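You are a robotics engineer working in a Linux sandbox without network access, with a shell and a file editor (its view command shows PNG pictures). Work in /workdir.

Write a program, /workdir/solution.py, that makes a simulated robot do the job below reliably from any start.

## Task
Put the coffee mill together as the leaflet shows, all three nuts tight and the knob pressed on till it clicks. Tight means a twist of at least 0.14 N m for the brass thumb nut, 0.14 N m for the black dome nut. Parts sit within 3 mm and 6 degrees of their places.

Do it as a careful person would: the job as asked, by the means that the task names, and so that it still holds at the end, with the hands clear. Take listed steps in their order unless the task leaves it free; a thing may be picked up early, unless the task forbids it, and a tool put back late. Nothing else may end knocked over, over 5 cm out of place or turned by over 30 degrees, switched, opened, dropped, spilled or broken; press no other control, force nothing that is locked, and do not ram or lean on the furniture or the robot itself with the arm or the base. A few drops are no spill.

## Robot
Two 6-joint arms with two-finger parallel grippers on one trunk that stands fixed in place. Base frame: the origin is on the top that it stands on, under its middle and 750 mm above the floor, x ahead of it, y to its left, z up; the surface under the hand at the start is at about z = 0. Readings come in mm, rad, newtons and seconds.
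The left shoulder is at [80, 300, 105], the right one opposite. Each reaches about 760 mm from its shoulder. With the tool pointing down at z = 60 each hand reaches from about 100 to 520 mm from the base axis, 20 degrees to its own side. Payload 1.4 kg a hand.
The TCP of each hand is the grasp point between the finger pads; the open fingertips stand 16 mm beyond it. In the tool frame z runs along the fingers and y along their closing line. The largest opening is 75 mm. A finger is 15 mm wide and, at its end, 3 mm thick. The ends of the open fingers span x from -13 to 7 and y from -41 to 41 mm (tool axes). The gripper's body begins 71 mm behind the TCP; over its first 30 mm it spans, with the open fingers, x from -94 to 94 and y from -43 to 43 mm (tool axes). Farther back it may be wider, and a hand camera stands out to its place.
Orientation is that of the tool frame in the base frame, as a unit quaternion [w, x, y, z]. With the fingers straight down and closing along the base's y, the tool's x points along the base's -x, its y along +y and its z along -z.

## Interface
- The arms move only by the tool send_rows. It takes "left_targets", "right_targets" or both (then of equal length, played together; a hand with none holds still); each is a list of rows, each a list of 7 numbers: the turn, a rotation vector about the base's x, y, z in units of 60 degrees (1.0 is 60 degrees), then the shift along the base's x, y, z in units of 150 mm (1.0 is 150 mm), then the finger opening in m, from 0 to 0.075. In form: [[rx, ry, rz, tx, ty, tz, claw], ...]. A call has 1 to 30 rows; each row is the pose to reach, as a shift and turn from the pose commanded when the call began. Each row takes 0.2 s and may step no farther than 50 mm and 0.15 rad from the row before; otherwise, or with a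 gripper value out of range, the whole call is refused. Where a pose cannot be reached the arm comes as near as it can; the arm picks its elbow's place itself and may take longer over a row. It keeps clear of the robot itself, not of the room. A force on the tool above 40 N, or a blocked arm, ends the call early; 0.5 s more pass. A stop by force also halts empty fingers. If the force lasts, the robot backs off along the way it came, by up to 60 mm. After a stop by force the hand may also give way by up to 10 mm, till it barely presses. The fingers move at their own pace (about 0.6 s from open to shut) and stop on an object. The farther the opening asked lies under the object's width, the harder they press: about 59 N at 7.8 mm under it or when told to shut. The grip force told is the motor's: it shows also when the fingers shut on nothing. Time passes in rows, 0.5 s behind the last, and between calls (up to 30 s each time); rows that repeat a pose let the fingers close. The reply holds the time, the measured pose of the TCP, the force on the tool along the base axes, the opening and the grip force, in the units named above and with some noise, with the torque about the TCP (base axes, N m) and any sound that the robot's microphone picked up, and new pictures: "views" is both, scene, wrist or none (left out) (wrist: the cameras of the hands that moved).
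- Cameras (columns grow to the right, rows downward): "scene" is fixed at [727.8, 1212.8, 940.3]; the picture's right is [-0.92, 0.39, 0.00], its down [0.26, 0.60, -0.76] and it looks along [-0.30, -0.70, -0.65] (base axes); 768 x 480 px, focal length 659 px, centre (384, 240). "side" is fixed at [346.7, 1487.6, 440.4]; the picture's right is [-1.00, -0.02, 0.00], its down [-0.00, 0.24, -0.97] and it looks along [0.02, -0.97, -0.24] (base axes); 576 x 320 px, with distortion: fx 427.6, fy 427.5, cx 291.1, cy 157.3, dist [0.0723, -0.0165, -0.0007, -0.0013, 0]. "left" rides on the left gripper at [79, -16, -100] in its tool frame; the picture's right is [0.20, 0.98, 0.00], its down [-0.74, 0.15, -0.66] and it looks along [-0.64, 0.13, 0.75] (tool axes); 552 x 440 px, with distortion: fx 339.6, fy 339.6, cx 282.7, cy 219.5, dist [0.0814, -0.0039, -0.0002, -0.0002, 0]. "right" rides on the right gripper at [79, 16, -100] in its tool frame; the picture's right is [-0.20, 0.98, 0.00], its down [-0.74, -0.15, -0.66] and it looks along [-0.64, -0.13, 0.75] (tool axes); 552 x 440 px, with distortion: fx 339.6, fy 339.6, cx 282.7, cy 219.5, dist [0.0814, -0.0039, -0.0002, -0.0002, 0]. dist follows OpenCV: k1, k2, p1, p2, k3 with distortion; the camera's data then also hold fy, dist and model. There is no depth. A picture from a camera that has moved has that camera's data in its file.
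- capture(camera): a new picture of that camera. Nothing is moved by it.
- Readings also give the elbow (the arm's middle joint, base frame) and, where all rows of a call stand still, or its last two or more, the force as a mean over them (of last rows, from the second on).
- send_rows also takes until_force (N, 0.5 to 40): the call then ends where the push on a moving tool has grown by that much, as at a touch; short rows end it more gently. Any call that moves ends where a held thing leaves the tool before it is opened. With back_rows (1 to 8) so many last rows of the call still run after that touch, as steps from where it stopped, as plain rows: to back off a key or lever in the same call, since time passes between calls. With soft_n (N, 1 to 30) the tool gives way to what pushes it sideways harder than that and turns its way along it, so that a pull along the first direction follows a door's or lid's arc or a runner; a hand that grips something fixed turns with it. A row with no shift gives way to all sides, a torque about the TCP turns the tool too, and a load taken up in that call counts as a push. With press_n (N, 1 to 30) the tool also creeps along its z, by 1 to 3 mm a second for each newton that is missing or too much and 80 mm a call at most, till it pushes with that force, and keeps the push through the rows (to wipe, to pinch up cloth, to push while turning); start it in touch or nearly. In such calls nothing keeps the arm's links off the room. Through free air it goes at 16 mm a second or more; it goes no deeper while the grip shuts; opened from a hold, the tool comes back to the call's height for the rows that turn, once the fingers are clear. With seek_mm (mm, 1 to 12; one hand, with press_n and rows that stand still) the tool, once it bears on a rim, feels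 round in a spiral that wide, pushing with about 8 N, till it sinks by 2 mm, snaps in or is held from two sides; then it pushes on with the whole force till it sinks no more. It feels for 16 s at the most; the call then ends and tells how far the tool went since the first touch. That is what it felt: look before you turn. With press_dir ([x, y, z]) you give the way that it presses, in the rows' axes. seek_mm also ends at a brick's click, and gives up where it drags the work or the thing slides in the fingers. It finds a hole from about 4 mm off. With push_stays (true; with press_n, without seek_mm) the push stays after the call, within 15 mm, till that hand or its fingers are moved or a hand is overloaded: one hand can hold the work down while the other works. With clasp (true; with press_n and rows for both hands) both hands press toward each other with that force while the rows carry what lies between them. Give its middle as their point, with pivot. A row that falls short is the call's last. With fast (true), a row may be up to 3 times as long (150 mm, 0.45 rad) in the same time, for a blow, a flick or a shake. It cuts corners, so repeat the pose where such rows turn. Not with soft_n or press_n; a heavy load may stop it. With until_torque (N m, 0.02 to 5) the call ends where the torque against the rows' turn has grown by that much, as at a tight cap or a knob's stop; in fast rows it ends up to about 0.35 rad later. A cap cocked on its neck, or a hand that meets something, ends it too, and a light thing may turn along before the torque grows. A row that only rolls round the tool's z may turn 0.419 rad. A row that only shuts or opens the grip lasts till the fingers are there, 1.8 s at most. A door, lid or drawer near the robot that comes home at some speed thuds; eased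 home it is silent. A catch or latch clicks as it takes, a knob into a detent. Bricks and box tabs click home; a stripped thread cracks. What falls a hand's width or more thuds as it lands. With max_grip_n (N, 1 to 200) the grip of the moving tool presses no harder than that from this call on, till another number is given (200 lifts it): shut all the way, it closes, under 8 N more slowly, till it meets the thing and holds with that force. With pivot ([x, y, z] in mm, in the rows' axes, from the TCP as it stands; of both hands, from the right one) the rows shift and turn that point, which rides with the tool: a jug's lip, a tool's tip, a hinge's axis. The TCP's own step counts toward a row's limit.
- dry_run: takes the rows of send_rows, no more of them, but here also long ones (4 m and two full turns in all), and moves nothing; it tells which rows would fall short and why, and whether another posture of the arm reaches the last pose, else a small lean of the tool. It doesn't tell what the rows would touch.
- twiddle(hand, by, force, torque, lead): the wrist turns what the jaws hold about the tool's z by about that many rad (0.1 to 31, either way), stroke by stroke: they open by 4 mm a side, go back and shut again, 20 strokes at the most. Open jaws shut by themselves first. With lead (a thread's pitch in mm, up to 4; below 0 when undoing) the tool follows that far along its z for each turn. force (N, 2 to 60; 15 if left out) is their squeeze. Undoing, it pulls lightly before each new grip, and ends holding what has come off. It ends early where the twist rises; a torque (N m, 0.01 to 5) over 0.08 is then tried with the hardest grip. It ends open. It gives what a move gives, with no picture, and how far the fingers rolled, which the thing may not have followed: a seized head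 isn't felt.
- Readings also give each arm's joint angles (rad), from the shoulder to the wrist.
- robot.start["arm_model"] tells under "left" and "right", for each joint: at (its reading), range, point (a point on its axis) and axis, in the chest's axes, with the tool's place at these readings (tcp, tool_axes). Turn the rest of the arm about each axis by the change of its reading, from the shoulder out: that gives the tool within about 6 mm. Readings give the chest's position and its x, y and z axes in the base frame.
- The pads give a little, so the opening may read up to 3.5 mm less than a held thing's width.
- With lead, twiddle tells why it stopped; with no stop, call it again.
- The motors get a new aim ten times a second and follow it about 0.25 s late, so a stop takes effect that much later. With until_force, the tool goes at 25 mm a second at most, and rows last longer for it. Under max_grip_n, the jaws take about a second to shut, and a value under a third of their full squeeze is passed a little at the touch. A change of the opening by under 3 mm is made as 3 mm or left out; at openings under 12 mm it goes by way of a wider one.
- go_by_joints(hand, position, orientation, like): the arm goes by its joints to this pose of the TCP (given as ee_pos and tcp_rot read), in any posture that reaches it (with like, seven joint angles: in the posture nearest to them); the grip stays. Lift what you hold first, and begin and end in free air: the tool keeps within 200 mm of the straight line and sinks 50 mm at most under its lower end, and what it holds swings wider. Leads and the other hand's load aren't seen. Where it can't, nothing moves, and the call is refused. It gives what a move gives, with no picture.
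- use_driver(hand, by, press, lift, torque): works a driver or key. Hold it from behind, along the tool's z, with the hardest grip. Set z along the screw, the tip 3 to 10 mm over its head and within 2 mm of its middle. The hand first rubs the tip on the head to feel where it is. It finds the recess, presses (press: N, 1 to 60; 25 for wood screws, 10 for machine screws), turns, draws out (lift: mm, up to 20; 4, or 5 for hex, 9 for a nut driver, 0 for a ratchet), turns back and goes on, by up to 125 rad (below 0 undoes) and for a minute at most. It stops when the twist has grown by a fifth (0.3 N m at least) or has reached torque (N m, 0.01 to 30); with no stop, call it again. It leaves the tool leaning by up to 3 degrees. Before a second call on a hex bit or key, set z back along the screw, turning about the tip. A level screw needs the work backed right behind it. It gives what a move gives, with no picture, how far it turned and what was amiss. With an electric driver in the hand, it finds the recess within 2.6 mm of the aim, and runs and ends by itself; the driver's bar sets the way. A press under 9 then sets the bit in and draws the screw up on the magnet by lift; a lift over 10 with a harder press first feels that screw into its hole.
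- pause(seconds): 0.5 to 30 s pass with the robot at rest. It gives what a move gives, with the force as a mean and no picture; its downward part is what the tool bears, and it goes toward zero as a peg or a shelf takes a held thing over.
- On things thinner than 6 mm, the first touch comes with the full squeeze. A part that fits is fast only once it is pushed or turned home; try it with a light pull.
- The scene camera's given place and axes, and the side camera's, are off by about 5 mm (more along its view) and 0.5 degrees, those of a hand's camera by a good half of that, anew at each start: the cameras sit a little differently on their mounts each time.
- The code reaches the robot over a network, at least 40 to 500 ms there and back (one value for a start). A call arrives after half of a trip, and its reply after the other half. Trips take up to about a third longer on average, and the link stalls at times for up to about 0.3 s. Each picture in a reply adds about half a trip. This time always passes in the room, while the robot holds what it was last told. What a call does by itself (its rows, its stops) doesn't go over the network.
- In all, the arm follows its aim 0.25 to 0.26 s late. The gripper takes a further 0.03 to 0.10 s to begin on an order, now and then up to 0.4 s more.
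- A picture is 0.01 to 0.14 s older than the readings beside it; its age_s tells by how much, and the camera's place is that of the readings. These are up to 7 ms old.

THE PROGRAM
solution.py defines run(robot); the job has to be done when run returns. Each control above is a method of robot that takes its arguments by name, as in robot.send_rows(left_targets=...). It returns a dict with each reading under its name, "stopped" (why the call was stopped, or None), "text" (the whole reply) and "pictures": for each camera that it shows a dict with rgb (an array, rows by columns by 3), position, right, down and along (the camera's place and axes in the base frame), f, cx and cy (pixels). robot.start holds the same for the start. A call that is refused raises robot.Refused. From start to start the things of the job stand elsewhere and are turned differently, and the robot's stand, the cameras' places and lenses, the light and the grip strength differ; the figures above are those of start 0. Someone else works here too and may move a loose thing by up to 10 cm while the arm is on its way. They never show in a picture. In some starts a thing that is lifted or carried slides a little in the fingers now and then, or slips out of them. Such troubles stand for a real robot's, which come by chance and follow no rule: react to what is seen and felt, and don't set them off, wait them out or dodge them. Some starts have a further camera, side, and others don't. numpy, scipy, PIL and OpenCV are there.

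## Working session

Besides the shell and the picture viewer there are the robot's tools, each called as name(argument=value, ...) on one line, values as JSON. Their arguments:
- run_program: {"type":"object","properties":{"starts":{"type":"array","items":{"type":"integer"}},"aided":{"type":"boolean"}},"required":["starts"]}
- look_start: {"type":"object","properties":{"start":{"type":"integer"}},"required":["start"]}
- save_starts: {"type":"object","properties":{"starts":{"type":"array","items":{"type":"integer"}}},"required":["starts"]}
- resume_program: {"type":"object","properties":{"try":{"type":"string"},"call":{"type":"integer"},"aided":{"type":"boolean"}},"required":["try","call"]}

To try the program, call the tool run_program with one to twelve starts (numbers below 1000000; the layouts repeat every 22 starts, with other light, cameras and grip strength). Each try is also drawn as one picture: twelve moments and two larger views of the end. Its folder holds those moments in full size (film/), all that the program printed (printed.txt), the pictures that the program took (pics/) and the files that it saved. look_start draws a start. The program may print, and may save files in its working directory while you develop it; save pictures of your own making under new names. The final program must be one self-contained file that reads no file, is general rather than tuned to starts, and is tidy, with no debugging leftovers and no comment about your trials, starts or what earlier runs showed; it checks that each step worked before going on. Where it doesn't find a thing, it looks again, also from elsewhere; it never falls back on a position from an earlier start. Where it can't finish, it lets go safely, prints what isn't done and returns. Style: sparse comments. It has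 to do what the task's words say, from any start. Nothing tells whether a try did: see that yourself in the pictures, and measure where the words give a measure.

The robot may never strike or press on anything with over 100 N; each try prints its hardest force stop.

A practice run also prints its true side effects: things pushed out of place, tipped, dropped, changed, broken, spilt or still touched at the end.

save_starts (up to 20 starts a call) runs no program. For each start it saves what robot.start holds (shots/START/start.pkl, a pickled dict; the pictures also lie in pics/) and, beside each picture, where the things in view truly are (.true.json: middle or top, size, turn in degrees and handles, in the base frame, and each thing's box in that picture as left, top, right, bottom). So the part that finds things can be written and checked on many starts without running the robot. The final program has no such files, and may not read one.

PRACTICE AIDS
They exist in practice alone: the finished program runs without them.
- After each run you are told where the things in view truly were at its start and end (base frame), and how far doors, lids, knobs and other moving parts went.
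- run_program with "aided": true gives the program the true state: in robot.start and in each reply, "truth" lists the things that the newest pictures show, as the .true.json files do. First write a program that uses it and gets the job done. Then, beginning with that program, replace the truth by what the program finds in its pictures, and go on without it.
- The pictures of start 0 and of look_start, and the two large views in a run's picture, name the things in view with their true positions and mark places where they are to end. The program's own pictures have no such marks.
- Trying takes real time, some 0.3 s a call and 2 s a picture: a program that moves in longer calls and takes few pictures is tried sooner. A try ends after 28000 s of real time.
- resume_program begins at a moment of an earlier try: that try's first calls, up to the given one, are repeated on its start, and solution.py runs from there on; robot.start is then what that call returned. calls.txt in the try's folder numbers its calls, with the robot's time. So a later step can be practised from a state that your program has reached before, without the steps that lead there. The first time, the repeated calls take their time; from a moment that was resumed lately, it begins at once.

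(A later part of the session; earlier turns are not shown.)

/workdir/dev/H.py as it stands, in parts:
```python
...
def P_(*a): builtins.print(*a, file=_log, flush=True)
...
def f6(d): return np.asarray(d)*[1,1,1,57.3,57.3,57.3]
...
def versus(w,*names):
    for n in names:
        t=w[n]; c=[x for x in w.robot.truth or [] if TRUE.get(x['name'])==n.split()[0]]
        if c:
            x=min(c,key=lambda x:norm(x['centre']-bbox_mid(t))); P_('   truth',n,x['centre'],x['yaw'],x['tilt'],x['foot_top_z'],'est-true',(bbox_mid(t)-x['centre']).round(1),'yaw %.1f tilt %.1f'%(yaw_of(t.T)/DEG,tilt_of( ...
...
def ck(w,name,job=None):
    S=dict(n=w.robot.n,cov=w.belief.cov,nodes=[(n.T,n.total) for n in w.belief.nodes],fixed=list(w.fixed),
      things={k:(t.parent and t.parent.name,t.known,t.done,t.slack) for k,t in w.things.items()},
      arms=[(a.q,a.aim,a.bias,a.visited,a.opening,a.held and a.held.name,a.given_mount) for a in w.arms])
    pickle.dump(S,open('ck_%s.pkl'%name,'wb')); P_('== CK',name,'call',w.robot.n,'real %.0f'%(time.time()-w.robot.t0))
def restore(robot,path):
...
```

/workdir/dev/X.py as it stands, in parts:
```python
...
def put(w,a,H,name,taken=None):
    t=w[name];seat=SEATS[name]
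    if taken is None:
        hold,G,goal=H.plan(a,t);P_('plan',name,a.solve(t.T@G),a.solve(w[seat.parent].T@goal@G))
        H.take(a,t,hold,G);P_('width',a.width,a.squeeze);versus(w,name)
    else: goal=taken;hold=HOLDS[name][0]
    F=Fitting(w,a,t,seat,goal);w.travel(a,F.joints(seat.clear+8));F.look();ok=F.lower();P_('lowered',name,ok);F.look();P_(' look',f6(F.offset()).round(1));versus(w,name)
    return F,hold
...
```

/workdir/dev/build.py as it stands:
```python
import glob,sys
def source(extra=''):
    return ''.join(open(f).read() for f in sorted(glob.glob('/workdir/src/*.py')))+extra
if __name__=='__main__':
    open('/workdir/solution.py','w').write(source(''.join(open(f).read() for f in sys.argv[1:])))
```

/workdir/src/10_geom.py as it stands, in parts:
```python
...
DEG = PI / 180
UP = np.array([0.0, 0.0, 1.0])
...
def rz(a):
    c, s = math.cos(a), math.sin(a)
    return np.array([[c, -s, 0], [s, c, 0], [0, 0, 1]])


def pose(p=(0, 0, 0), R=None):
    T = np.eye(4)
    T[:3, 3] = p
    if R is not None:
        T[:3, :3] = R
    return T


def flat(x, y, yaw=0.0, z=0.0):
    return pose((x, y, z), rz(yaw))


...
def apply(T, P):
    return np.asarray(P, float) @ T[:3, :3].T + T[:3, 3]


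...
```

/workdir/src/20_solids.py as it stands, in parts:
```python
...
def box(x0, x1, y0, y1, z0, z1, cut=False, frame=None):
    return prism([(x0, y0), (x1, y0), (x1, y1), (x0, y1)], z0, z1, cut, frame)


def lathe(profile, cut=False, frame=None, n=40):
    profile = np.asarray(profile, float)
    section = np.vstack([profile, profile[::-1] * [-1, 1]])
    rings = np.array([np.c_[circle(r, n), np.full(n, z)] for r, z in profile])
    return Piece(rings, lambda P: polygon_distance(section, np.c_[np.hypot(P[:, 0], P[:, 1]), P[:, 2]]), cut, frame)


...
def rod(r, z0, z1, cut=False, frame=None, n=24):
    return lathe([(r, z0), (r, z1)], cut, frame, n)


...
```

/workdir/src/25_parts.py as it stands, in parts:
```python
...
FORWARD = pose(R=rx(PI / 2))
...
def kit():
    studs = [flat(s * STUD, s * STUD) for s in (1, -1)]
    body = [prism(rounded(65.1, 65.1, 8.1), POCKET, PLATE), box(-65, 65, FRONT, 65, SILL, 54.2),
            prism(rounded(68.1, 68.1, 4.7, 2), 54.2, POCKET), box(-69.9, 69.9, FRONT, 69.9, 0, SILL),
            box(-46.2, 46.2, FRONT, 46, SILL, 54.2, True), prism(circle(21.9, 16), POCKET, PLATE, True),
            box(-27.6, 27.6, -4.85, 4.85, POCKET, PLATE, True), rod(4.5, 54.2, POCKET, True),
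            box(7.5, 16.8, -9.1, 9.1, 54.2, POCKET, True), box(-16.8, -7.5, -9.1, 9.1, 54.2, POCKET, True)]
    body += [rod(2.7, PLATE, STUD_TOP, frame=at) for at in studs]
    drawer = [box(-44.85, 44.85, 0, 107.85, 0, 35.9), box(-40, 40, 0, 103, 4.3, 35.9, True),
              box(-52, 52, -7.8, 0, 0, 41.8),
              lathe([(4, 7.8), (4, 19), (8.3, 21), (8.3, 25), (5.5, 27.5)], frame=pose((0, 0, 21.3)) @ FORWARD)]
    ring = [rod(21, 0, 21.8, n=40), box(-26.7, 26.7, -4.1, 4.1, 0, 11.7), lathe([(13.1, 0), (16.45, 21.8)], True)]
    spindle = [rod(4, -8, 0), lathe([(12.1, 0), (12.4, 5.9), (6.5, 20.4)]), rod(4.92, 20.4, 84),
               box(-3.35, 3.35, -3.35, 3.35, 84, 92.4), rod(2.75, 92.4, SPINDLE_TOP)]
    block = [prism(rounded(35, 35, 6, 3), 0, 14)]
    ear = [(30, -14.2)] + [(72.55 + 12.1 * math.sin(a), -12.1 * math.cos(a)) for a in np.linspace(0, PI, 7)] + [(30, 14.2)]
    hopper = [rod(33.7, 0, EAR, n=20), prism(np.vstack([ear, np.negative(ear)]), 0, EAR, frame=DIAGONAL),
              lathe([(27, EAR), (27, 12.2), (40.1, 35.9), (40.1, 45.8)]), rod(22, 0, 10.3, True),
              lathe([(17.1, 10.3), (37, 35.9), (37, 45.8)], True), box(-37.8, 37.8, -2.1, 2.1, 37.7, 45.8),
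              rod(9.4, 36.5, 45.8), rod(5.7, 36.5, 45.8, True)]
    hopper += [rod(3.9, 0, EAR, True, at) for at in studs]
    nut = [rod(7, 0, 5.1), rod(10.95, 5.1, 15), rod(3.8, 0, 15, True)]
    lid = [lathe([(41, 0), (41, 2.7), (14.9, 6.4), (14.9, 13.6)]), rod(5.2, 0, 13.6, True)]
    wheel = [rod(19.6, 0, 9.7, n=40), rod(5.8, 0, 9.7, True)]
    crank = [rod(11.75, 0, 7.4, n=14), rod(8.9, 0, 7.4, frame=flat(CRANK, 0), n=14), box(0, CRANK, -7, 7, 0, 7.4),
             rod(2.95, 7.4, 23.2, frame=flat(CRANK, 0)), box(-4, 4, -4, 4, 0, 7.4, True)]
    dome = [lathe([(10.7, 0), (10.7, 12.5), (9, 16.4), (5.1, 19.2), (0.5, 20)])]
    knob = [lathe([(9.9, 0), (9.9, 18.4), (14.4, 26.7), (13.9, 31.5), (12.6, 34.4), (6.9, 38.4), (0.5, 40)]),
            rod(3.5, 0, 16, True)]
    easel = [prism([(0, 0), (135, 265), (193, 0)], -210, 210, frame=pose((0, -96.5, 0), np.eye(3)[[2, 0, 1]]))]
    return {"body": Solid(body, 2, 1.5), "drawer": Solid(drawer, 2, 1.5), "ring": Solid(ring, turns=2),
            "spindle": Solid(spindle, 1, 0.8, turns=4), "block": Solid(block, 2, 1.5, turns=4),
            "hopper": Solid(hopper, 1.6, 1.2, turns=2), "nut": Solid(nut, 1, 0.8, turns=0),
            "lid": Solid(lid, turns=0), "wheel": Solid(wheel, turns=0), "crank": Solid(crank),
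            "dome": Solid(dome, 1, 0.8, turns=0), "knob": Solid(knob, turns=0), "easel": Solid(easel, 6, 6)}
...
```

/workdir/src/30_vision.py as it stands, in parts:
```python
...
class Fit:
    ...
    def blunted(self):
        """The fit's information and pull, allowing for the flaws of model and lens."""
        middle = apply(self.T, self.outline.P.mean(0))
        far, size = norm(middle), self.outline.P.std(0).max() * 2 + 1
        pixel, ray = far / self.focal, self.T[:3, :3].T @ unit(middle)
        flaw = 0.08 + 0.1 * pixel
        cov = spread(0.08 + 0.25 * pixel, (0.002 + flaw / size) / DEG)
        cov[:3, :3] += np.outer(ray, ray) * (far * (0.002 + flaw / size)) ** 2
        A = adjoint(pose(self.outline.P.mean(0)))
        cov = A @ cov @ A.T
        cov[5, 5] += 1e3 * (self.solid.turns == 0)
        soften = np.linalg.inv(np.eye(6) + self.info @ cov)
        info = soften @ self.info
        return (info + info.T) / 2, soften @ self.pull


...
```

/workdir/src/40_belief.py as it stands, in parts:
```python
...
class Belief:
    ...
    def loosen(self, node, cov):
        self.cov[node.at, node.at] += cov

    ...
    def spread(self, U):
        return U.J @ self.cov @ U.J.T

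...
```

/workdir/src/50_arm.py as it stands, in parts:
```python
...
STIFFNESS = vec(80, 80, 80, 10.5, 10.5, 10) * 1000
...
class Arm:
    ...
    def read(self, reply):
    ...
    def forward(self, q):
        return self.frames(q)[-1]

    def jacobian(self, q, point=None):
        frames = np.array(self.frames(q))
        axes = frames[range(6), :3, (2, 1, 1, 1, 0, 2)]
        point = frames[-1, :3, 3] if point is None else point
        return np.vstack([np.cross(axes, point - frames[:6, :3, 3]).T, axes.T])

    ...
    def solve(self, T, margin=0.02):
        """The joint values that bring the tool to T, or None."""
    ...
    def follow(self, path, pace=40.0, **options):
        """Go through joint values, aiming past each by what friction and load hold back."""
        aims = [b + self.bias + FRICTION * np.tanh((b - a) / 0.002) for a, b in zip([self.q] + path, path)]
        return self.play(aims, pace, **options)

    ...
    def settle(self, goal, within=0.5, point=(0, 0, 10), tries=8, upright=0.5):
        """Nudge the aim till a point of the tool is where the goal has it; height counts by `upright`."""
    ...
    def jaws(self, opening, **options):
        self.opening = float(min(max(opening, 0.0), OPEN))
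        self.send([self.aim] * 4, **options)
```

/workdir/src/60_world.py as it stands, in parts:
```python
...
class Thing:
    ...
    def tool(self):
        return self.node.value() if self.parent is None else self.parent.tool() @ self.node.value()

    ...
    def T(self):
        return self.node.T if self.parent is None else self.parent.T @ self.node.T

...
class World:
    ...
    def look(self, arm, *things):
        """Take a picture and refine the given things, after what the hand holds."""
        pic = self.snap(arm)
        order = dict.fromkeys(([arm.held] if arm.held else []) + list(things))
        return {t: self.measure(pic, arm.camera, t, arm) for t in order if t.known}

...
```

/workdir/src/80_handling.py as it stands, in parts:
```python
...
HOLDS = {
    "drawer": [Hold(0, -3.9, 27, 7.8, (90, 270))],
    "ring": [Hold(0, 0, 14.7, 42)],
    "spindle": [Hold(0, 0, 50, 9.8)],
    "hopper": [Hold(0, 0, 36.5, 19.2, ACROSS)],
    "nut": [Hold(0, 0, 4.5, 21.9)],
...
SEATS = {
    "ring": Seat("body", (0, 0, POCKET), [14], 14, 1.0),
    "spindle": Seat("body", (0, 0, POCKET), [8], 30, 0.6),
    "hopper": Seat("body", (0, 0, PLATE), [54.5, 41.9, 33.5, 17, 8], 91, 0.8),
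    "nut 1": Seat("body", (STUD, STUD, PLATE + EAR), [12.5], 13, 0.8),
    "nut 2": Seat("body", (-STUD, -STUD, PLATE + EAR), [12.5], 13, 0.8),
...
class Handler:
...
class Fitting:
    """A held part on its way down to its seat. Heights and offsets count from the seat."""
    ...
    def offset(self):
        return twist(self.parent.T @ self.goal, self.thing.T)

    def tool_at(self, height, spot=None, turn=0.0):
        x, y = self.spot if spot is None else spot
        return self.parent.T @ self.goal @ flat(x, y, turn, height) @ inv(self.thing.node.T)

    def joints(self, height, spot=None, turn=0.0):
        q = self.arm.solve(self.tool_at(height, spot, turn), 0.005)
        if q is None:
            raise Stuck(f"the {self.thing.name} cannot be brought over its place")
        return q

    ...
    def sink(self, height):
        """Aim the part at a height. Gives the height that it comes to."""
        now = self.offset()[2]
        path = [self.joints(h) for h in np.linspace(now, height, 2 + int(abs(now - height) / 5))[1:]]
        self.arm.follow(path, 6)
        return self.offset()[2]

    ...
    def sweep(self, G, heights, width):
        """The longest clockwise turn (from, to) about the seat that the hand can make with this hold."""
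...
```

View /workdir/view/a.png

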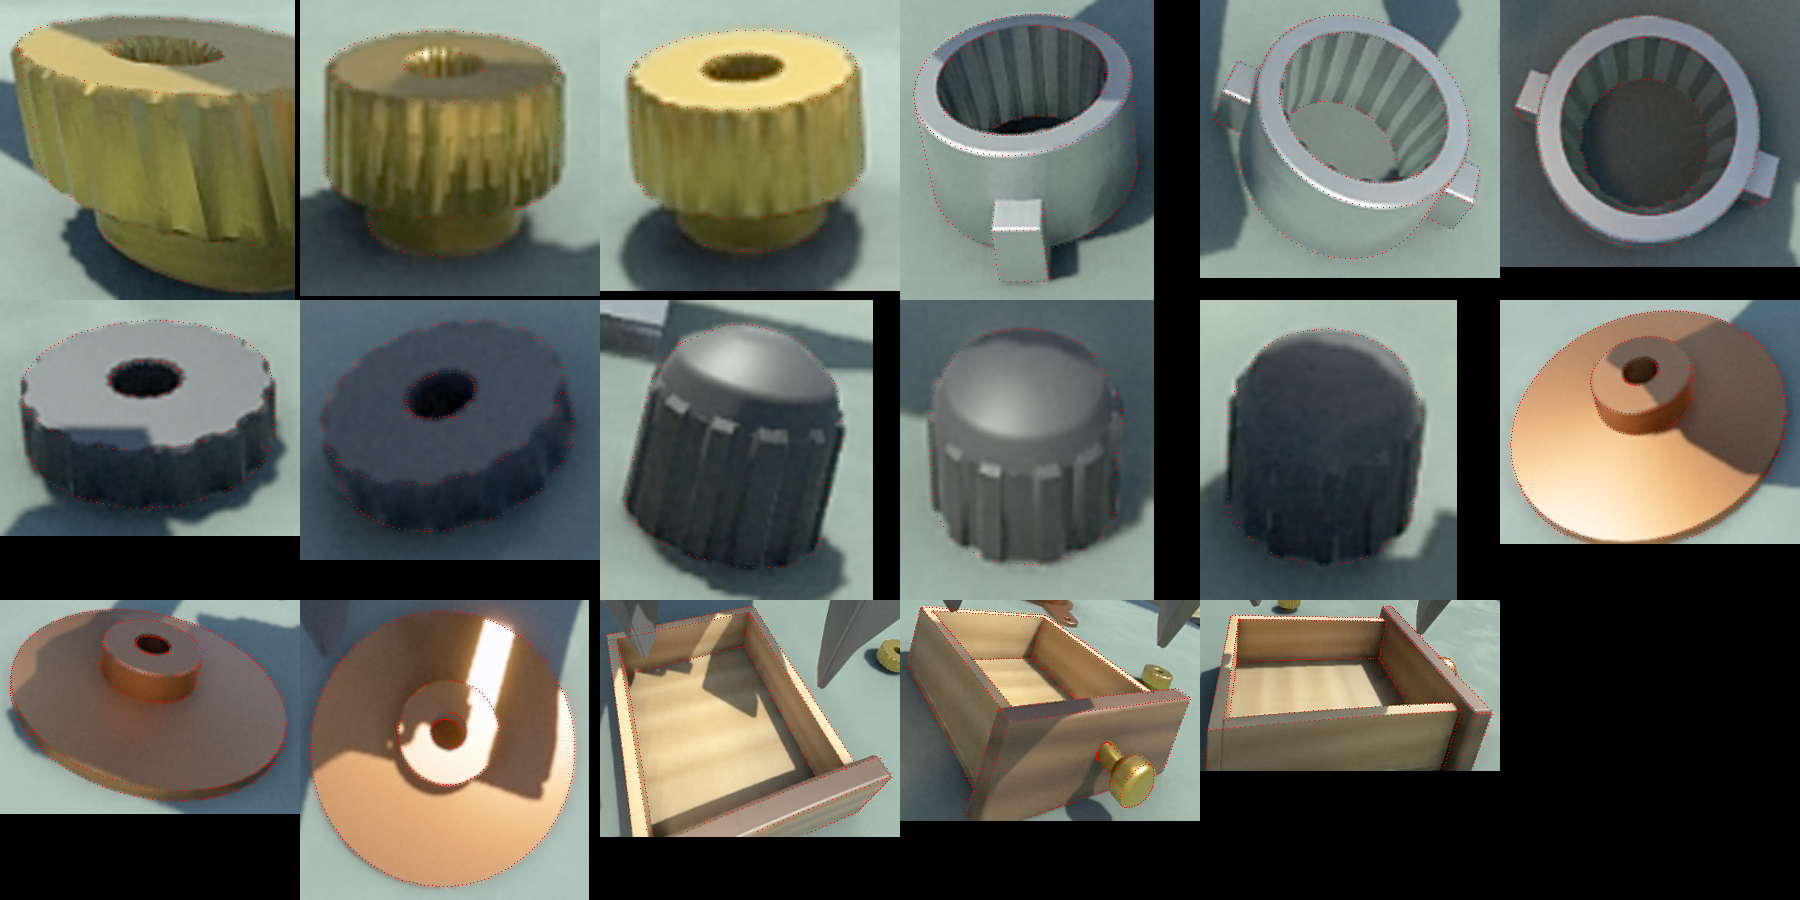

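```bash
cd /workdir && python - <<'E'
p='src/25_parts.py';s=open(p).read()
def rep(a,b):
    global s
    assert a in s,a
    s=s.replace(a,b)
a=s.index('    drawer = [');b=s.index('    spindle = [')
s=s[:a]+'''    drawer = [box(-44.45, 44.45, 0, 107.35, 0, 35.6), box(-39.6, 39.6, 0, 102.45, 4.2, 35.6, True),
              box(-51.75, 51.75, -7.9, 0, 0, 41.5),
              lathe([(4, 7.9), (4, 19.1), (8.8, 21.1), (8.8, 26.3), (5.5, 28.6)], frame=pose((0, 0, 21.3)) @ FORWARD)]
    ring = [rod(20.85, 0, 21.7, n=40), box(-26.5, 26.5, -4.1, 4.1, 0, 11.5), lathe([(13.4, 0), (16.3, 21.7)], True)]
'''+s[b:]
rep('nut = [rod(7, 0, 5.1), rod(10.95, 5.1, 15), rod(3.8, 0, 15, True)]','nut = [rod(6.8, 0, 5), rod(10.6, 5, 14.7), rod(3.7, 0, 14.7, True)]')
rep('lathe([(41, 0), (41, 2.7), (14.9, 6.4), (14.9, 13.6)])','lathe([(41.1, 0), (41.1, 2.7), (14.95, 5.4), (14.95, 13.6)])')
rep('wheel = [rod(19.6, 0, 9.7, n=40), rod(5.8, 0, 9.7, True)]','wheel = [rod(19.45, 0, 9.6, n=40), rod(5.6, 0, 9.6, True)]')
rep('(10.7, 0), (10.7, 12.5)','(10.75, 0), (10.75, 12.3)')
open(p,'w').write(s)
p='src/30_vision.py';s=open(p).read()
rep('flaw = 0.08 + 0.1 * pixel','flaw = 0.002 + (0.15 + 0.2 * pixel) / size')
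rep('(0.002 + flaw / size) / DEG)','flaw / DEG)')
rep('(far * (0.002 + flaw / size)) ** 2','(far * flaw) ** 2')
open(p,'w').write(s)
E
cat > dev/x3.py <<'E'
def wrench(a,point):
    J=a.jacobian(a.q,apply(a.forward(a.q),point));return np.linalg.solve(J.T,STIFFNESS*(a.aim-a.q-a.bias))*[1,1,1,.001,.001,.001]
def run(robot):
    global VERBOSE
    w=restore(robot,'/workdir/runs/015_start11/ck_nut_over.pkl');a=w.left;H=Handler(w)
    name='nut 2';t=w[name];seat=SEATS[name];hi,lo=75*DEG,-150*DEG
    a.follow([a.q]);w.belief.loosen(t.node,spread(1.5,2));w.belief.loosen(a.wander,spread(1,0))
    F=Fitting(w,a,t,seat,pose(seat.place,rz(hi)))
    F.look();a.settle(F.tool_at(15),.4,t.node.T[:3,3],6,.2);F.look();P_(f6(F.offset()));versus(w,name)
    VERBOSE=True
    for h in (8,4):
        F.sink(h);P_('sink',f6(F.offset()).round(1),wrench(a,t.node.T[:3,3]));F.look();P_('look',f6(F.offset()).round(1));versus(w,name)
    ck(w,'nut_on');h=F.offset()[2]
    for k in range(1,4):
        a.follow([F.joints(h-5,None,x) for x in np.linspace((lo-hi)*(k-1)/3,(lo-hi)*k/3,7)[1:]]);P_('turn',f6(F.offset()).round(1),wrench(a,t.node.T[:3,3]));F.look();P_('look',f6(F.offset()).round(1));versus(w,name)
    h=F.offset()[2];a.follow([F.joints(h+5,None,lo-hi)]);P_('pull',f6(F.offset()).round(1),wrench(a,t.node.T[:3,3]))
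    a.follow([F.joints(h-3,None,lo-hi)]);P_('back',f6(F.offset()).round(1),wrench(a,t.node.T[:3,3]));ck(w,'nut_turned')
E
python dev/build.py dev/H.py dev/X.py dev/x3.py
```

```text
(no output)
```

resume_program(try="015_start11", call=197, aided=true)

```text
start 11: the program ran to its end; ended at 375 s after 21 calls; force stops 0; side effects: mill nut1 is still touched; picture: runs/016_start11/film.png
truly, at the start (base frame, mm): coffee mill body middle [225.0, 406.0, 47.0], turned 158.0 degrees; grounds drawer middle [280.0, 586.0, 21.0], turned 89.0 degrees; ring burr middle [304.0, 54.0, 11.0], turned 105.0 degrees; burr spindle middle [263.0, 193.0, 63.0], turned -121.0 degrees; copper hopper middle [68.0, 748.0, 23.0], turned 117.0 degrees; hopper lid middle [162.0, 23.0, 7.0], turned 65.0 degrees; grind wheel middle [80.0, 472.0, 5.0], turned -178.0 degrees; steel crank middle [370.0, 376.0, 12.0], turned -106.0 degrees; brass thumb nut middle [260.0, 717.0, 8.0], turned 145.0 degrees; brass thumb nut middle [405.0, 570.0, 8.0], turned 129.0 degrees; black dome nut middle [411.0, 129.0, 10.0], turned -140.0 degrees; crank knob middle [334.0, 792.0, 13.0], turned -171.0 degrees; ring shelf middle [341.0, -270.0, 6.0], turned -90.0 degrees; leaflet middle [561.0, 344.0, 133.0], turned -92.0 degrees; wooden pillar middle [228.0, -280.0, 60.0], turned -90.0 degrees; wooden pillar middle [228.0, -330.0, 60.0], turned -90.0 degrees
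truly, at the end (base frame, mm): coffee mill body middle [226.0, 406.0, 47.0], turned 158.0 degrees; grounds drawer middle [280.0, 586.0, 21.0], turned 89.0 degrees; ring burr middle [225.0, 406.0, 73.0], turned 157.0 degrees; burr spindle middle [226.0, 407.0, 111.0], turned -18.0 degrees; copper hopper middle [225.0, 406.0, 99.0], turned -22.0 degrees; hopper lid middle [162.0, 23.0, 7.0], turned 65.0 degrees; grind wheel middle [80.0, 472.0, 5.0], turned -178.0 degrees; steel crank middle [370.0, 376.0, 12.0], turned -106.0 degrees; brass thumb nut middle [260.0, 717.0, 8.0], turned 145.0 degrees; brass thumb nut middle [293.0, 434.0, 94.0], turned 7.0 degrees; black dome nut middle [411.0, 129.0, 10.0], turned -140.0 degrees; crank knob middle [334.0, 792.0, 13.0], turned -171.0 degrees; ring shelf middle [341.0, -270.0, 6.0], turned -90.0 degrees; wooden pillar middle [228.0, -280.0, 60.0], turned -90.0 degrees; wooden pillar middle [228.0, -330.0, 60.0], turned -90.0 degrees; wooden pillar middle [228.0, -380.0, 60.0], turned -90.0 degrees
```

```bash
cd /workdir; cut -c1-190 runs/016_start11/log.txt | grep -v 'see#.*\(ring\|spindle\|hopper\)'
```

```text
   see#199 nut 2 s0.58 p0.77 inn [-0.2  2.1  1.7  0.5 -0.1  0.6] 
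   see#199 body s0.75 p0.50 inn [ 0.6  1.6 -0.2 -0.1 -0.1  0.2] 
   see#206 nut 2 s0.57 p0.77 inn [-0.3  1.4  1.   0.   0.3 -0. ] 
   see#206 body s0.76 p0.46 inn [ 0.1  0.5  0.  -0.1 -0.1 -0. ] 
[-0.32  0.04 14.76  0.05  0.22 -0.03]
   truth nut 2 [294.0, 434.0, 104.0] -129.0 2 [96.0, 111.0] est-true [-1.  -0.1 -1.4] yaw -127.2 tilt 0.3
  #207 send t356 n3 l [295.3, 426.8, 106.9] F [-1.0, 0.2, -0.5] T [0.03, -0.01, -0.01] w 20.9 57.8 
sink [ 0.2 -1.5  7.6 -0.4  0.2 -0.1] [ 1.06  0.61 -0.01 -0.21  0.23  0.02]
   see#208 nut 2 s0.62 p0.77 inn [-0.   1.6  1.2  0.1 -0.7 -0.5] 
   see#208 body s0.77 p0.46 inn [-0.   0.3 -0.1 -0.1  0.   0. ] 
look [ 0.1 -1.3  7.9 -0.3 -0.1 -0.1]
   truth nut 2 [293.0, 435.0, 96.0] -129.0 2 [88.0, 104.0] est-true [-1.2 -0.6 -0.3] yaw -127.2 tilt 0.4
  #209 send t358 n2 l [295.7, 426.4, 105.0] F [-1.1, 0.6, 2.1] T [0.28, -0.37, -0.07] w 20.9 57.2 
sink [ 0.1 -0.7  6.  -0.3  0.  -0.1] [-3.65 -1.36 -3.92  0.32 -1.02 -0.06]
   see#210 nut 2 s0.61 p0.77 inn [-0.2  1.4  0.7  1.9  0.3 -0.2] 
   see#210 body s0.76 p0.46 inn [-0.6 -0.1 -0.3 -0.1  0.  -0. ] 
look [ 0.1 -0.6  6.2  0.2  0.1 -0. ]
   truth nut 2 [293.0, 434.0, 95.0] -128.0 0 [87.0, 102.0] est-true [-0.8  0.  -0.9] yaw -127.2 tilt 0.2
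== CK nut_on call 210 real 35
  #211 send t363 n13 l [295.4, 428.1, 102.9] F [1.7, -0.3, 4.3] T [-0.07, 0.02, 0.04] w 20.9 57.5 
turn [ -0.9   1.1   6.7   0.5   0.7 -75.1] [-3.68 -2.45 -6.37  0.83 -1.16 -0.09]
   see#212 nut 2 s0.65 p0.77 inn [-0.1  0.4  0.3  1.1 -0.   0.3] 
   see#212 body FAILED p0.08
look [ -0.5   0.2   6.5   0.7   0.4 -75. ]
   truth nut 2 [293.0, 434.0, 94.0] 157.0 0 [87.0, 102.0] est-true [0.2 0.  0.4] yaw 157.8 tilt 0.6
  #213 send t367 n13 l [296.2, 428.3, 103.1] F [-1.4, -0.3, 2.2] T [-0.13, -0.01, 0.02] w 20.9 58.1 
turn [   0.5    1.3    6.4    0.4    0.1 -149.5] [-4.43 -0.82 -5.98  0.38 -1.41  0.01]
   see#214 nut 2 s0.66 p0.50 inn [-0.2 -0.4 -0.2  1.4  1.3  0.6] 
   see#214 body FAILED p0.02
look [   0.     0.8    6.2    0.7   -0.1 -149.5]
   truth nut 2 [293.0, 434.0, 94.0] 82.0 0 [87.0, 102.0] est-true [ 0.4 -0.9  0.1] yaw 83.3 tilt 0.4
  #215 send t371 n13 l [296.7, 427.3, 104.6] F [0.5, -0.1, 1.2] T [-0.02, 0.01, 0.06] w 20.9 57.4 
turn [  1.7   1.    5.1  -0.6   0.3 135.3] [-4.05  0.96 -4.05 -0.11 -1.05 -0.01]
   see#216 nut 2 s0.60 p0.77 inn [ 0.   0.6  0.3  1.4 -0.4 -0.1] 
   see#216 body s0.85 p0.19 inn [ 0.7  0.1  0.1 -0.1 -0.1 -0.4] 
look [  1.1   1.1   5.4  -0.2   0.5 135.2]
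   truth nut 2 [293.0, 434.0, 94.0] 8.0 0 [86.0, 101.0] est-true [ 0.  -2.2 -0.7] yaw 8.0 tilt 0.5
  #217 send t373 n2 l [295.8, 427.5, 105.3] F [-1.1, -3.4, -5.1] T [0.07, -0.03, 0.08] w 20.9 58.0 
pull [  1.8   0.1   5.9  -1.1   0.2 135. ] [-0.25  2.55  4.17 -0.52 -0.   -0.13]
  #218 send t374 n2 l [296.5, 427.9, 104.9] F [2.3, 1.2, 3.0] T [0.04, 0.0, 0.01] w 20.9 57.7 
back [  0.9   0.5   5.5  -0.8   0.3 134.9] [-9.87 -4.67 -7.75  1.2  -2.7   0.48]
== CK nut_turned call 218 real 81
```

```bash
cd /workdir && cat > dev/x4.py <<'E'
def run(robot):
    global VERBOSE
    w=restore(robot,'/workdir/runs/016_start11/ck_nut_turned.pkl');a=w.left;H=Handler(w)
    name='nut 2';t=w[name];seat=SEATS[name];hold=HOLDS['nut'][0]
    F=Fitting(w,a,t,seat,pose(seat.place));h=F.offset()[2];th=F.offset()[5]
    a.jaws(33);a.held=None;t.put(pose(seat.place+h*UP),spread((.3,.3,1),(.3,.3,1)),w['body'],spread((.3,.3,2),(.3,.3,1)))
    G=hold.tool(0,0);hi,lo=F.sweep(G,(0,6),33);P_(hi/DEG,lo/DEG);hi-=.1;lo+=.1
    def J(x,h): return a.solve(w['body'].T@pose(seat.place)@flat(0,0,x,h)@G,0.005)
    grips=[12]*8+[20,20,30,40,60,60]
    for k,g in enumerate(grips):
        a.follow([J(x,h) for x in np.linspace(lo,hi,16)]);w.look(a,w['body'],t);h=F.offset()[2];versus(w,name);P_('stroke',k,'grip',g,'h %.1f'%h);ck(w,'stroke%d'%k)
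        a.settle(w['body'].T@pose(seat.place)@flat(0,0,hi,h)@G,.8,tries=2);a.jaws(0,max_grip_n=g);P_('  shut',a.width,a.squeeze,a.reply['left_torque'])
        for x0,x1 in ((hi,hi-.3),(hi-.3,(hi+lo)/2),((hi+lo)/2,lo)):
            a.follow([J(x,h-.5) for x in np.linspace(x0,x1,7)[1:]]);P_('  turn',a.force,a.reply['left_torque'],'lag',((a.aim-a.q-a.bias)*1000).round(),a.width,a.squeeze)
        a.jaws(33)
    w.look(a,w['body'],t);versus(w,name)
E
python dev/build.py dev/H.py dev/X.py dev/x4.py
```

```text
(no output)
```

resume_program(try="016_start11", call=218, aided=true)

```text
start 11: the program ran to its end; ended at 713 s after 126 calls; force stops 0; side effects: none; picture: runs/017_start11/film.png
truly, at the start (base frame, mm): coffee mill body middle [225.0, 406.0, 47.0], turned 158.0 degrees; grounds drawer middle [280.0, 586.0, 21.0], turned 89.0 degrees; ring burr middle [304.0, 54.0, 11.0], turned 105.0 degrees; burr spindle middle [263.0, 193.0, 63.0], turned -121.0 degrees; copper hopper middle [68.0, 748.0, 23.0], turned 117.0 degrees; hopper lid middle [162.0, 23.0, 7.0], turned 65.0 degrees; grind wheel middle [80.0, 472.0, 5.0], turned -178.0 degrees; steel crank middle [370.0, 376.0, 12.0], turned -106.0 degrees; brass thumb nut middle [260.0, 717.0, 8.0], turned 145.0 degrees; brass thumb nut middle [405.0, 570.0, 8.0], turned 129.0 degrees; black dome nut middle [411.0, 129.0, 10.0], turned -140.0 degrees; crank knob middle [334.0, 792.0, 13.0], turned -171.0 degrees; ring shelf middle [341.0, -270.0, 6.0], turned -90.0 degrees; leaflet middle [561.0, 344.0, 133.0], turned -92.0 degrees; wooden pillar middle [228.0, -280.0, 60.0], turned -90.0 degrees; wooden pillar middle [228.0, -330.0, 60.0], turned -90.0 degrees
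truly, at the end (base frame, mm): coffee mill body middle [226.0, 406.0, 47.0], turned 158.0 degrees; grounds drawer middle [280.0, 586.0, 21.0], turned 89.0 degrees; ring burr middle [226.0, 407.0, 73.0], turned 158.0 degrees; burr spindle middle [226.0, 407.0, 111.0], turned -18.0 degrees; copper hopper middle [226.0, 407.0, 99.0], turned -22.0 degrees; hopper lid middle [162.0, 23.0, 7.0], turned 65.0 degrees; grind wheel middle [80.0, 472.0, 5.0], turned -178.0 degrees; steel crank middle [370.0, 376.0, 12.0], turned -106.0 degrees; brass thumb nut middle [260.0, 717.0, 8.0], turned 145.0 degrees; brass thumb nut middle [293.0, 434.0, 88.0], turned -176.0 degrees; black dome nut middle [411.0, 129.0, 10.0], turned -140.0 degrees; crank knob middle [334.0, 792.0, 13.0], turned -171.0 degrees; ring shelf middle [341.0, -270.0, 6.0], turned -90.0 degrees; wooden pillar middle [228.0, -280.0, 60.0], turned -90.0 degrees; wooden pillar middle [228.0, -330.0, 60.0], turned -90.0 degrees; wooden pillar middle [228.0, -380.0, 60.0], turned -90.0 degrees
```

```bash
cd /workdir; cut -c1-250 runs/017_start11/log.txt | grep -v 'see#.*\(ring\|spindle\|hopper\|body\)' | grep -v CK
```

```text
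330.0 119.99999999999999
   see#222 nut 2 s0.59 p1.00 inn [-0.   0.2  0.8  0.5  0.6 -0.4] 
   truth nut 2 [293.0, 434.0, 94.0] 7.0 0 [86.0, 101.0] est-true [-0.4 -0.7 -0. ] yaw 157.8 tilt 0.1
stroke 0 grip 12 h 6.1
  shut 20.2 12.8 [-0.03, -0.06, 0.0]
  turn [-1.7 -1.3  0.4] [0.11, -0.11, 0.07] lag [ -7.   4.  -2.   0.   6. -10.] 19.8 12.4
  turn [1.  2.3 1.7] [0.02, 0.04, 0.05] lag [ -5.  -7.  12.  -6.  11. -11.] 19.8 12.7
  turn [-2.  -0.3 -0.2] [-0.02, -0.04, 0.0] lag [  7. -14.  16. -18.  -1. -18.] 19.8 12.7
   see#232 nut 2 s0.61 p1.00 inn [-0.3 -0.  -1.   0.6  0.4 -0.6] 
   truth nut 2 [293.0, 434.0, 93.0] 169.0 0 [86.0, 101.0] est-true [-0.4 -0.7  0.7] yaw 157.8 tilt 0.2
stroke 1 grip 12 h 5.8
  shut 21.2 14.8 [-0.03, 0.0, 0.03]
  turn [-0.3 -0.3 -0.5] [-0.02, -0.16, 0.02] lag [ -2.   3.  -2.  -1.   0. -13.] 21.2 15.4
  turn [ 0.2 -1.1 -0.1] [0.06, -0.02, 0.06] lag [-2. -7. 10. -8.  5. -6.] 21.2 14.8
  turn [0.5 0.4 0.7] [-0.01, -0.05, 0.04] lag [  8. -19.  20. -20.  -4. -21.] 21.2 14.9
   see#242 nut 2 s0.61 p1.00 inn [-0.3 -0.  -0.8  0.3  0.6 -0.5] 
   truth nut 2 [293.0, 434.0, 93.0] -27.0 0 [85.0, 100.0] est-true [-0.4 -0.8  0.5] yaw 157.8 tilt 0.3
stroke 2 grip 12 h 5.6
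  shut 20.5 13.8 [0.0, 0.02, -0.06]
  turn [-1.6 -1.3 -2.6] [0.03, -0.04, 0.07] lag [-4.  0. -3. -0.  4. -8.] 20.5 13.8
  turn [2.6 0.4 0.8] [0.09, 0.04, 0.03] lag [ -3. -12.  11.  -8.   6.  -6.] 20.5 13.2
  turn [1.7 1.9 0.9] [-0.07, -0.04, 0.07] lag [  8. -21.  20. -19.  -1. -20.] 20.5 12.6
   see#252 nut 2 s0.58 p1.00 inn [ 0.  -0.1 -1.2  0.4  0.1 -0. ] 
   truth nut 2 [293.0, 434.0, 92.0] 133.0 0 [85.0, 100.0] est-true [-0.4 -0.8  1.3] yaw 157.8 tilt 0.4
stroke 3 grip 12 h 5.4
  shut 20.9 14.2 [0.07, -0.02, -0.04]
  turn [ 1.7  2.1 -0.6] [-0.09, -0.04, 0.02] lag [-3.  1.  1. -5.  6. -7.] 20.9 13.6
  turn [-0.7 -0.3 -0.8] [-0.05, -0.06, 0.06] lag [ -3. -10.  14. -11.   7.  -8.] 20.2 9.7
  turn [2.9 1.4 2.5] [-0.07, 0.04, 0.07] lag [  9. -18.  20. -18.  -4. -18.] 20.2 9.6
   see#260 nut 2 s0.60 p1.00 inn [-0.1  0.  -1.3  0.4  0.2 -0.2] 
   truth nut 2 [293.0, 434.0, 92.0] -53.0 0 [84.0, 99.0] est-true [-0.4 -0.8  1. ] yaw 157.8 tilt 0.4
stroke 4 grip 12 h 5.2
  shut 21.2 14.5 [0.06, -0.03, -0.03]
  turn [-3.  -2.2 -0.7] [0.03, -0.05, 0.06] lag [-3.  2. -4. -0.  4. -9.] 21.2 14.7
  turn [0.6 0.4 1.9] [-0.02, 0.0, 0.03] lag [ -3. -12.  13. -10.   6. -11.] 21.2 14.3
  turn [0.6 1.6 0.4] [-0.06, 0.06, 0.04] lag [  7. -19.  18. -16.  -5. -23.] 20.9 14.0
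   see#268 nut 2 s0.60 p1.00 inn [-0.2  0.1 -1.1  0.2  0.5 -0.3] 
   truth nut 2 [293.0, 434.0, 91.0] 112.0 0 [84.0, 99.0] est-true [-0.4 -0.8  1.8] yaw 157.8 tilt 0.5
stroke 5 grip 12 h 5.0
  shut 20.9 11.6 [-0.02, 0.02, -0.01]
  turn [-2.2 -1.5  0. ] [-0.02, -0.1, 0.09] lag [ -2.   4.  -3.  -3.   6. -13.] 20.9 11.2
  turn [4.8 2.7 2.1] [-0.04, -0.01, 0.08] lag [ -5.  -9.  12. -12.   8.  -9.] 20.9 11.4
  turn [0.9 0.6 0.3] [-0.04, -0.01, 0.06] lag [  8. -20.  22. -21.  -9. -20.] 20.9 11.1
   see#276 nut 2 s0.59 p1.00 inn [-0.3  0.2 -1.4  0.1  0.1 -0.5] MOVED
   truth nut 2 [293.0, 434.0, 91.0] -88.0 0 [83.0, 98.0] est-true [-0.4 -0.9  0.2] yaw 157.8 tilt 0.6
stroke 6 grip 12 h 3.3
  shut 20.5 13.9 [0.07, -0.15, 0.02]
  turn [-0.2  1.3  0.6] [-0.07, 0.03, 0.05] lag [-5.  4. -2.  1.  1. -6.] 20.2 10.6
  turn [-1.6 -0.5  0.5] [-0.07, -0.13, 0.05] lag [ -3. -11.  14.  -9.   7. -11.] 20.2 11.4
  turn [-0.6 -0.2  1.3] [-0.01, -0.17, 0.04] lag [  4. -17.  19. -20.   5. -14.] 20.2 11.4
   see#286 nut 2 s0.62 p1.00 inn [-0.1 -0.  -0.9  0.2  0.3 -0.1] 
   truth nut 2 [293.0, 434.0, 90.0] 82.0 0 [83.0, 98.0] est-true [-0.4 -0.9  0.7] yaw 157.8 tilt 0.7
stroke 7 grip 12 h 2.9
  shut 21.2 7.4 [0.0, 0.0, 0.01]
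  turn [-1.3 -1.9 -0.2] [0.01, -0.02, 0.03] lag [-4. -0.  0. -4.  4. -3.] 21.2 7.3
  turn [ 0.  -0.3 -0.4] [-0.09, -0.1, 0.05] lag [ -5.  -5.   7.  -6.   8. -11.] 21.2 7.3
  turn [1.5 0.2 1.3] [-0.07, 0.06, 0.03] lag [  5. -20.  23. -22.   0. -14.] 20.9 11.4
   see#295 nut 2 s0.63 p1.00 inn [-0.1  0.2 -0.5  0.   0.2 -0.3] 
   truth nut 2 [293.0, 434.0, 90.0] -112.0 0 [82.0, 97.0] est-true [-0.3 -0.9  0.5] yaw 157.8 tilt 0.7
stroke 8 grip 20 h 2.6
  shut 20.9 16.5 [-0.06, 0.06, 0.02]
  turn [-1.3 -1.9  0.8] [-0.03, 0.07, 0.05] lag [-6.  5. -4.  1.  7. -6.] 20.9 15.6
  turn [1.5 1.9 0.2] [-0.15, 0.06, 0.09] lag [ -3. -11.  14. -12.   7.  -7.] 20.9 17.7
  turn [4.  0.  3.5] [0.0, 0.09, 0.06] lag [  4. -16.  19. -19.  -1. -19.] 20.9 16.8
   see#304 nut 2 s0.59 p1.00 inn [-0.1  0.4 -0.2  0.1  0.3 -0.5] 
   truth nut 2 [293.0, 434.0, 89.0] 47.0 0 [82.0, 97.0] est-true [-0.3 -0.9  1.3] yaw 157.8 tilt 0.8
stroke 9 grip 20 h 2.5
  shut 20.5 16.0 [0.04, -0.06, -0.02]
  turn [-1.3 -1.2 -0.6] [-0.05, 0.01, 0.06] lag [ -2.   5.  -6.   2.   4. -11.] 19.8 16.5
  turn [-1.4 -1.2  0.2] [0.0, -0.07, 0.08] lag [ -3. -10.  12. -12.   6. -10.] 19.8 15.9
  turn [ 2.1 -0.5  0.3] [0.03, -0.08, 0.25] lag [  5. -20.  20. -15.  -0. -39.] 20.2 16.8
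   see#312 nut 2 s0.60 p1.00 inn [-0.4  0.2 -0.8  0.   0.6 -0.1] 
   truth nut 2 [293.0, 434.0, 89.0] -140.0 0 [81.0, 96.0] est-true [-0.3 -0.9  1.1] yaw 157.8 tilt 0.9
stroke 10 grip 30 h 2.2
  shut 20.9 27.8 [0.0, -0.04, -0.03]
  turn [-1.4 -1.5 -0.3] [0.02, 0.18, 0.23] lag [ -7.   3.  -1.  -1.  -2. -22.] 19.4 28.5
  turn [-3.4 -2.   0.5] [-0.14, 0.0, 0.15] lag [ -8. -11.  16.  -8.  10. -27.] 20.9 33.6
  turn [ 2.2 -1.1 -0.2] [0.02, 0.0, 0.08] lag [  2. -14.  18. -17.   3. -17.] 20.5 30.4
   see#320 nut 2 s0.60 p1.00 inn [ 0.  -0.5 -1.2  0.1  0.2 -0.2] 
   truth nut 2 [293.0, 434.0, 89.0] -153.0 0 [81.0, 96.0] est-true [-0.3 -0.9  0.9] yaw 157.8 tilt 1.0
stroke 11 grip 40 h 2.0
  shut 20.9 37.1 [-0.02, -0.11, 0.03]
  turn [-1.4 -0.8  0.6] [0.07, -0.05, 0.12] lag [ -4.   3.  -4.  -0.   2. -16.] 20.5 36.0
  turn [1.9 0.  1.5] [-0.11, 0.0, 0.26] lag [ -6.  -8.   9.  -2.   5. -34.] 20.9 38.5
  turn [0.8 0.5 1.2] [0.04, -0.18, 0.13] lag [  4. -19.  20. -17.   2. -29.] 20.5 36.4
   see#329 nut 2 s0.57 p1.00 inn [-0.5 -0.  -0.1  0.2  0.7  0.2] 
   truth nut 2 [293.0, 434.0, 89.0] -155.0 0 [81.0, 96.0] est-true [-0.3 -0.9  0.8] yaw 157.8 tilt 1.1
stroke 12 grip 60 h 1.9
  shut 20.5 58.0 [0.05, -0.02, 0.04]
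  turn [-1.9 -1.4 -0.5] [-0.06, -0.08, 0.19] lag [ -7.  -1.  -2.  -5.   5. -26.] 20.5 58.1
  turn [3.9 1.2 1.2] [0.32, 0.06, 0.68] lag [-14. -13.  15.  -4.   7. -75.] 19.4 58.6
  turn [ 1.4 -0.7  1.1] [0.11, -0.34, 0.55] lag [  5. -18.  20.  -8.   6. -82.] 20.5 58.6
   see#337 nut 2 s0.60 p1.00 inn [-0.   0.  -0.6  0.2  0.4 -0.2] 
   truth nut 2 [293.0, 434.0, 88.0] -172.0 0 [81.0, 96.0] est-true [-0.3 -0.9  1.7] yaw 157.8 tilt 1.2
stroke 13 grip 60 h 1.8
  shut 19.4 57.6 [-0.03, 0.08, -0.02]
  turn [-2.1 -1.3 -0.9] [0.02, 0.01, 0.57] lag [-13.  -0.  -2. -10.   6. -63.] 20.2 58.3
  turn [1.4 0.8 0.9] [0.07, 0.02, 0.48] lag [-10. -11.  15.  -5.   6. -59.] 19.4 57.8
  turn [ 2.  -1.   0.8] [0.15, -0.31, 0.6] lag [  4. -21.  26. -14.  11. -82.] 20.2 58.0
   see#344 nut 2 s0.59 p0.96 inn [-0.7  0.4 -2.1 -0.7 -0.8 -0. ] 
   truth nut 2 [293.0, 434.0, 88.0] -176.0 0 [81.0, 96.0] est-true [-0.3 -0.9  1.4] yaw 157.8 tilt 1.0
```

```bash
cd /workdir && grep CK runs/017_start11/log.txt; awk 'NR%8==0' runs/017_start11/calls.txt | tail -18; nproc; top -bn1 | head -12; ls -la --time-style=full-iso runs/017_start11 | head -30
```

```text
== CK stroke0 call 222 real 15
== CK stroke1 call 232 real 69
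== CK stroke2 call 242 real 116
== CK stroke3 call 252 real 163
== CK stroke4 call 260 real 211
== CK stroke5 call 268 real 257
== CK stroke6 call 276 real 306
== CK stroke7 call 286 real 368
== CK stroke8 call 295 real 426
== CK stroke9 call 304 real 485
== CK stroke10 call 312 real 539
== CK stroke11 call 320 real 586
== CK stroke12 call 329 real 630
== CK stroke13 call 337 real 684
208 356.6 s capture
216 371.6 s capture
224 390.4 s send_rows
232 412.9 s capture
240 436.8 s send_rows
248 453.4 s send_rows
256 476.2 s send_rows
264 499.2 s send_rows
272 522.1 s send_rows
280 539.4 s send_rows
288 561.2 s send_rows
296 582.8 s send_rows
304 605.3 s capture
312 628.1 s capture
320 651.3 s capture
328 674.8 s send_rows
336 697.1 s send_rows
344 712.9 s capture
2
top - 20:52:08 up  3:12,  0 users,  load average: 0.00, 0.00, 0.02
Tasks: 80 total, 1 running, 79 sleep, 0 d-sleep, 0 stopped, 0 zombie
%Cpu(s):  0.0 us,  0.0 sy,  0.0 ni, 97.6 id,  0.0 wa,  0.0 hi,  0.0 si,  2.4 st 
MiB Mem :   3984.7 total,   3709.0 free,    314.3 used,    170.8 buff/cache     
MiB Swap:      0.0 total,      0.0 free,      0.0 used.   3670.4 avail Mem 

  PID USER      PR  NI    VIRT    RES    SHR S  %CPU  %MEM     TIME+ COMMAND
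    1 root      10 -10   64880  13176  10140 S   0.0   0.3   0:23.70 process_a+
    2 root      20   0       0      0      0 S   0.0   0.0   0:00.00 kthreadd
    3 root      20   0       0      0      0 S   0.0   0.0   0:00.00 pool_work+
    4 root       0 -20       0      0      0 I   0.0   0.0   0:00.00 kworker/R+
    5 root       0 -20       0      0      0 I   0.0   0.0   0:00.00 kworker/R+
total 12256
drwxr-xr-x  5 agent agent    4096 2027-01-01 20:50:50.140482758 +0000 .
drwxr-xr-x 17 agent agent    4096 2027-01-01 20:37:07.624448065 +0000 ..
-rw-r--r--  1 agent agent    7258 1970-01-01 00:00:00.000000000 +0000 calls.txt
-rw-r--r--  1 agent agent  569155 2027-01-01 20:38:33.342927604 +0000 ck_stroke0.pkl
-rw-r--r--  1 agent agent  569155 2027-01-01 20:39:27.335921612 +0000 ck_stroke1.pkl
-rw-r--r--  1 agent agent  569156 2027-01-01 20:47:16.944789913 +0000 ck_stroke10.pkl
-rw-r--r--  1 agent agent  569156 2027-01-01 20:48:03.992364814 +0000 ck_stroke11.pkl
-rw-r--r--  1 agent agent  569156 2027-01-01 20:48:48.117672794 +0000 ck_stroke12.pkl
-rw-r--r--  1 agent agent  569156 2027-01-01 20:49:42.178930732 +0000 ck_stroke13.pkl
-rw-r--r--  1 agent agent  569155 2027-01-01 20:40:13.852814924 +0000 ck_stroke2.pkl
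-rw-r--r--  1 agent agent  569155 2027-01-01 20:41:01.053863005 +0000 ck_stroke3.pkl
-rw-r--r--  1 agent agent  569156 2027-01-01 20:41:48.928223897 +0000 ck_stroke4.pkl
-rw-r--r--  1 agent agent  569156 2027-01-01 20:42:35.021651676 +0000 ck_stroke5.pkl
-rw-r--r--  1 agent agent  569156 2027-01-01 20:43:24.081929396 +0000 ck_stroke6.pkl
-rw-r--r--  1 agent agent  569156 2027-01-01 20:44:26.611264541 +0000 ck_stroke7.pkl
-rw-r--r--  1 agent agent  569156 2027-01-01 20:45:24.712145688 +0000 ck_stroke8.pkl
-rw-r--r--  1 agent agent  569156 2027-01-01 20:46:23.066499666 +0000 ck_stroke9.pkl
drwxr-xr-x  2 agent agent    4096 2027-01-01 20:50:50.084482755 +0000 film
-rw-r--r--  1 agent agent 1341214 1970-01-01 00:00:00.000000000 +0000 film.png
-rw-r--r--  1 agent agent    8506 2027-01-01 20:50:33.529484181 +0000 log.txt
drwxr-xr-x  2 agent agent    4096 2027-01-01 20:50:33.464482054 +0000 o
drwxr-xr-x  2 agent agent    4096 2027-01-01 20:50:33.238846543 +0000 pics
-rw-r--r--  1 agent agent       0 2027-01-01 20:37:07.964448080 +0000 printed.txt
-rw-r--r--  1 agent agent   67759 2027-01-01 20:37:07.638807173 +0000 solution.py
-rw-r--r--  1 agent agent 3123546 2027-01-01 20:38:18.348451048 +0000 start.pkl
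```

```bash
cd /workdir
python dev/layouts.py
```

```text
(no output)
```

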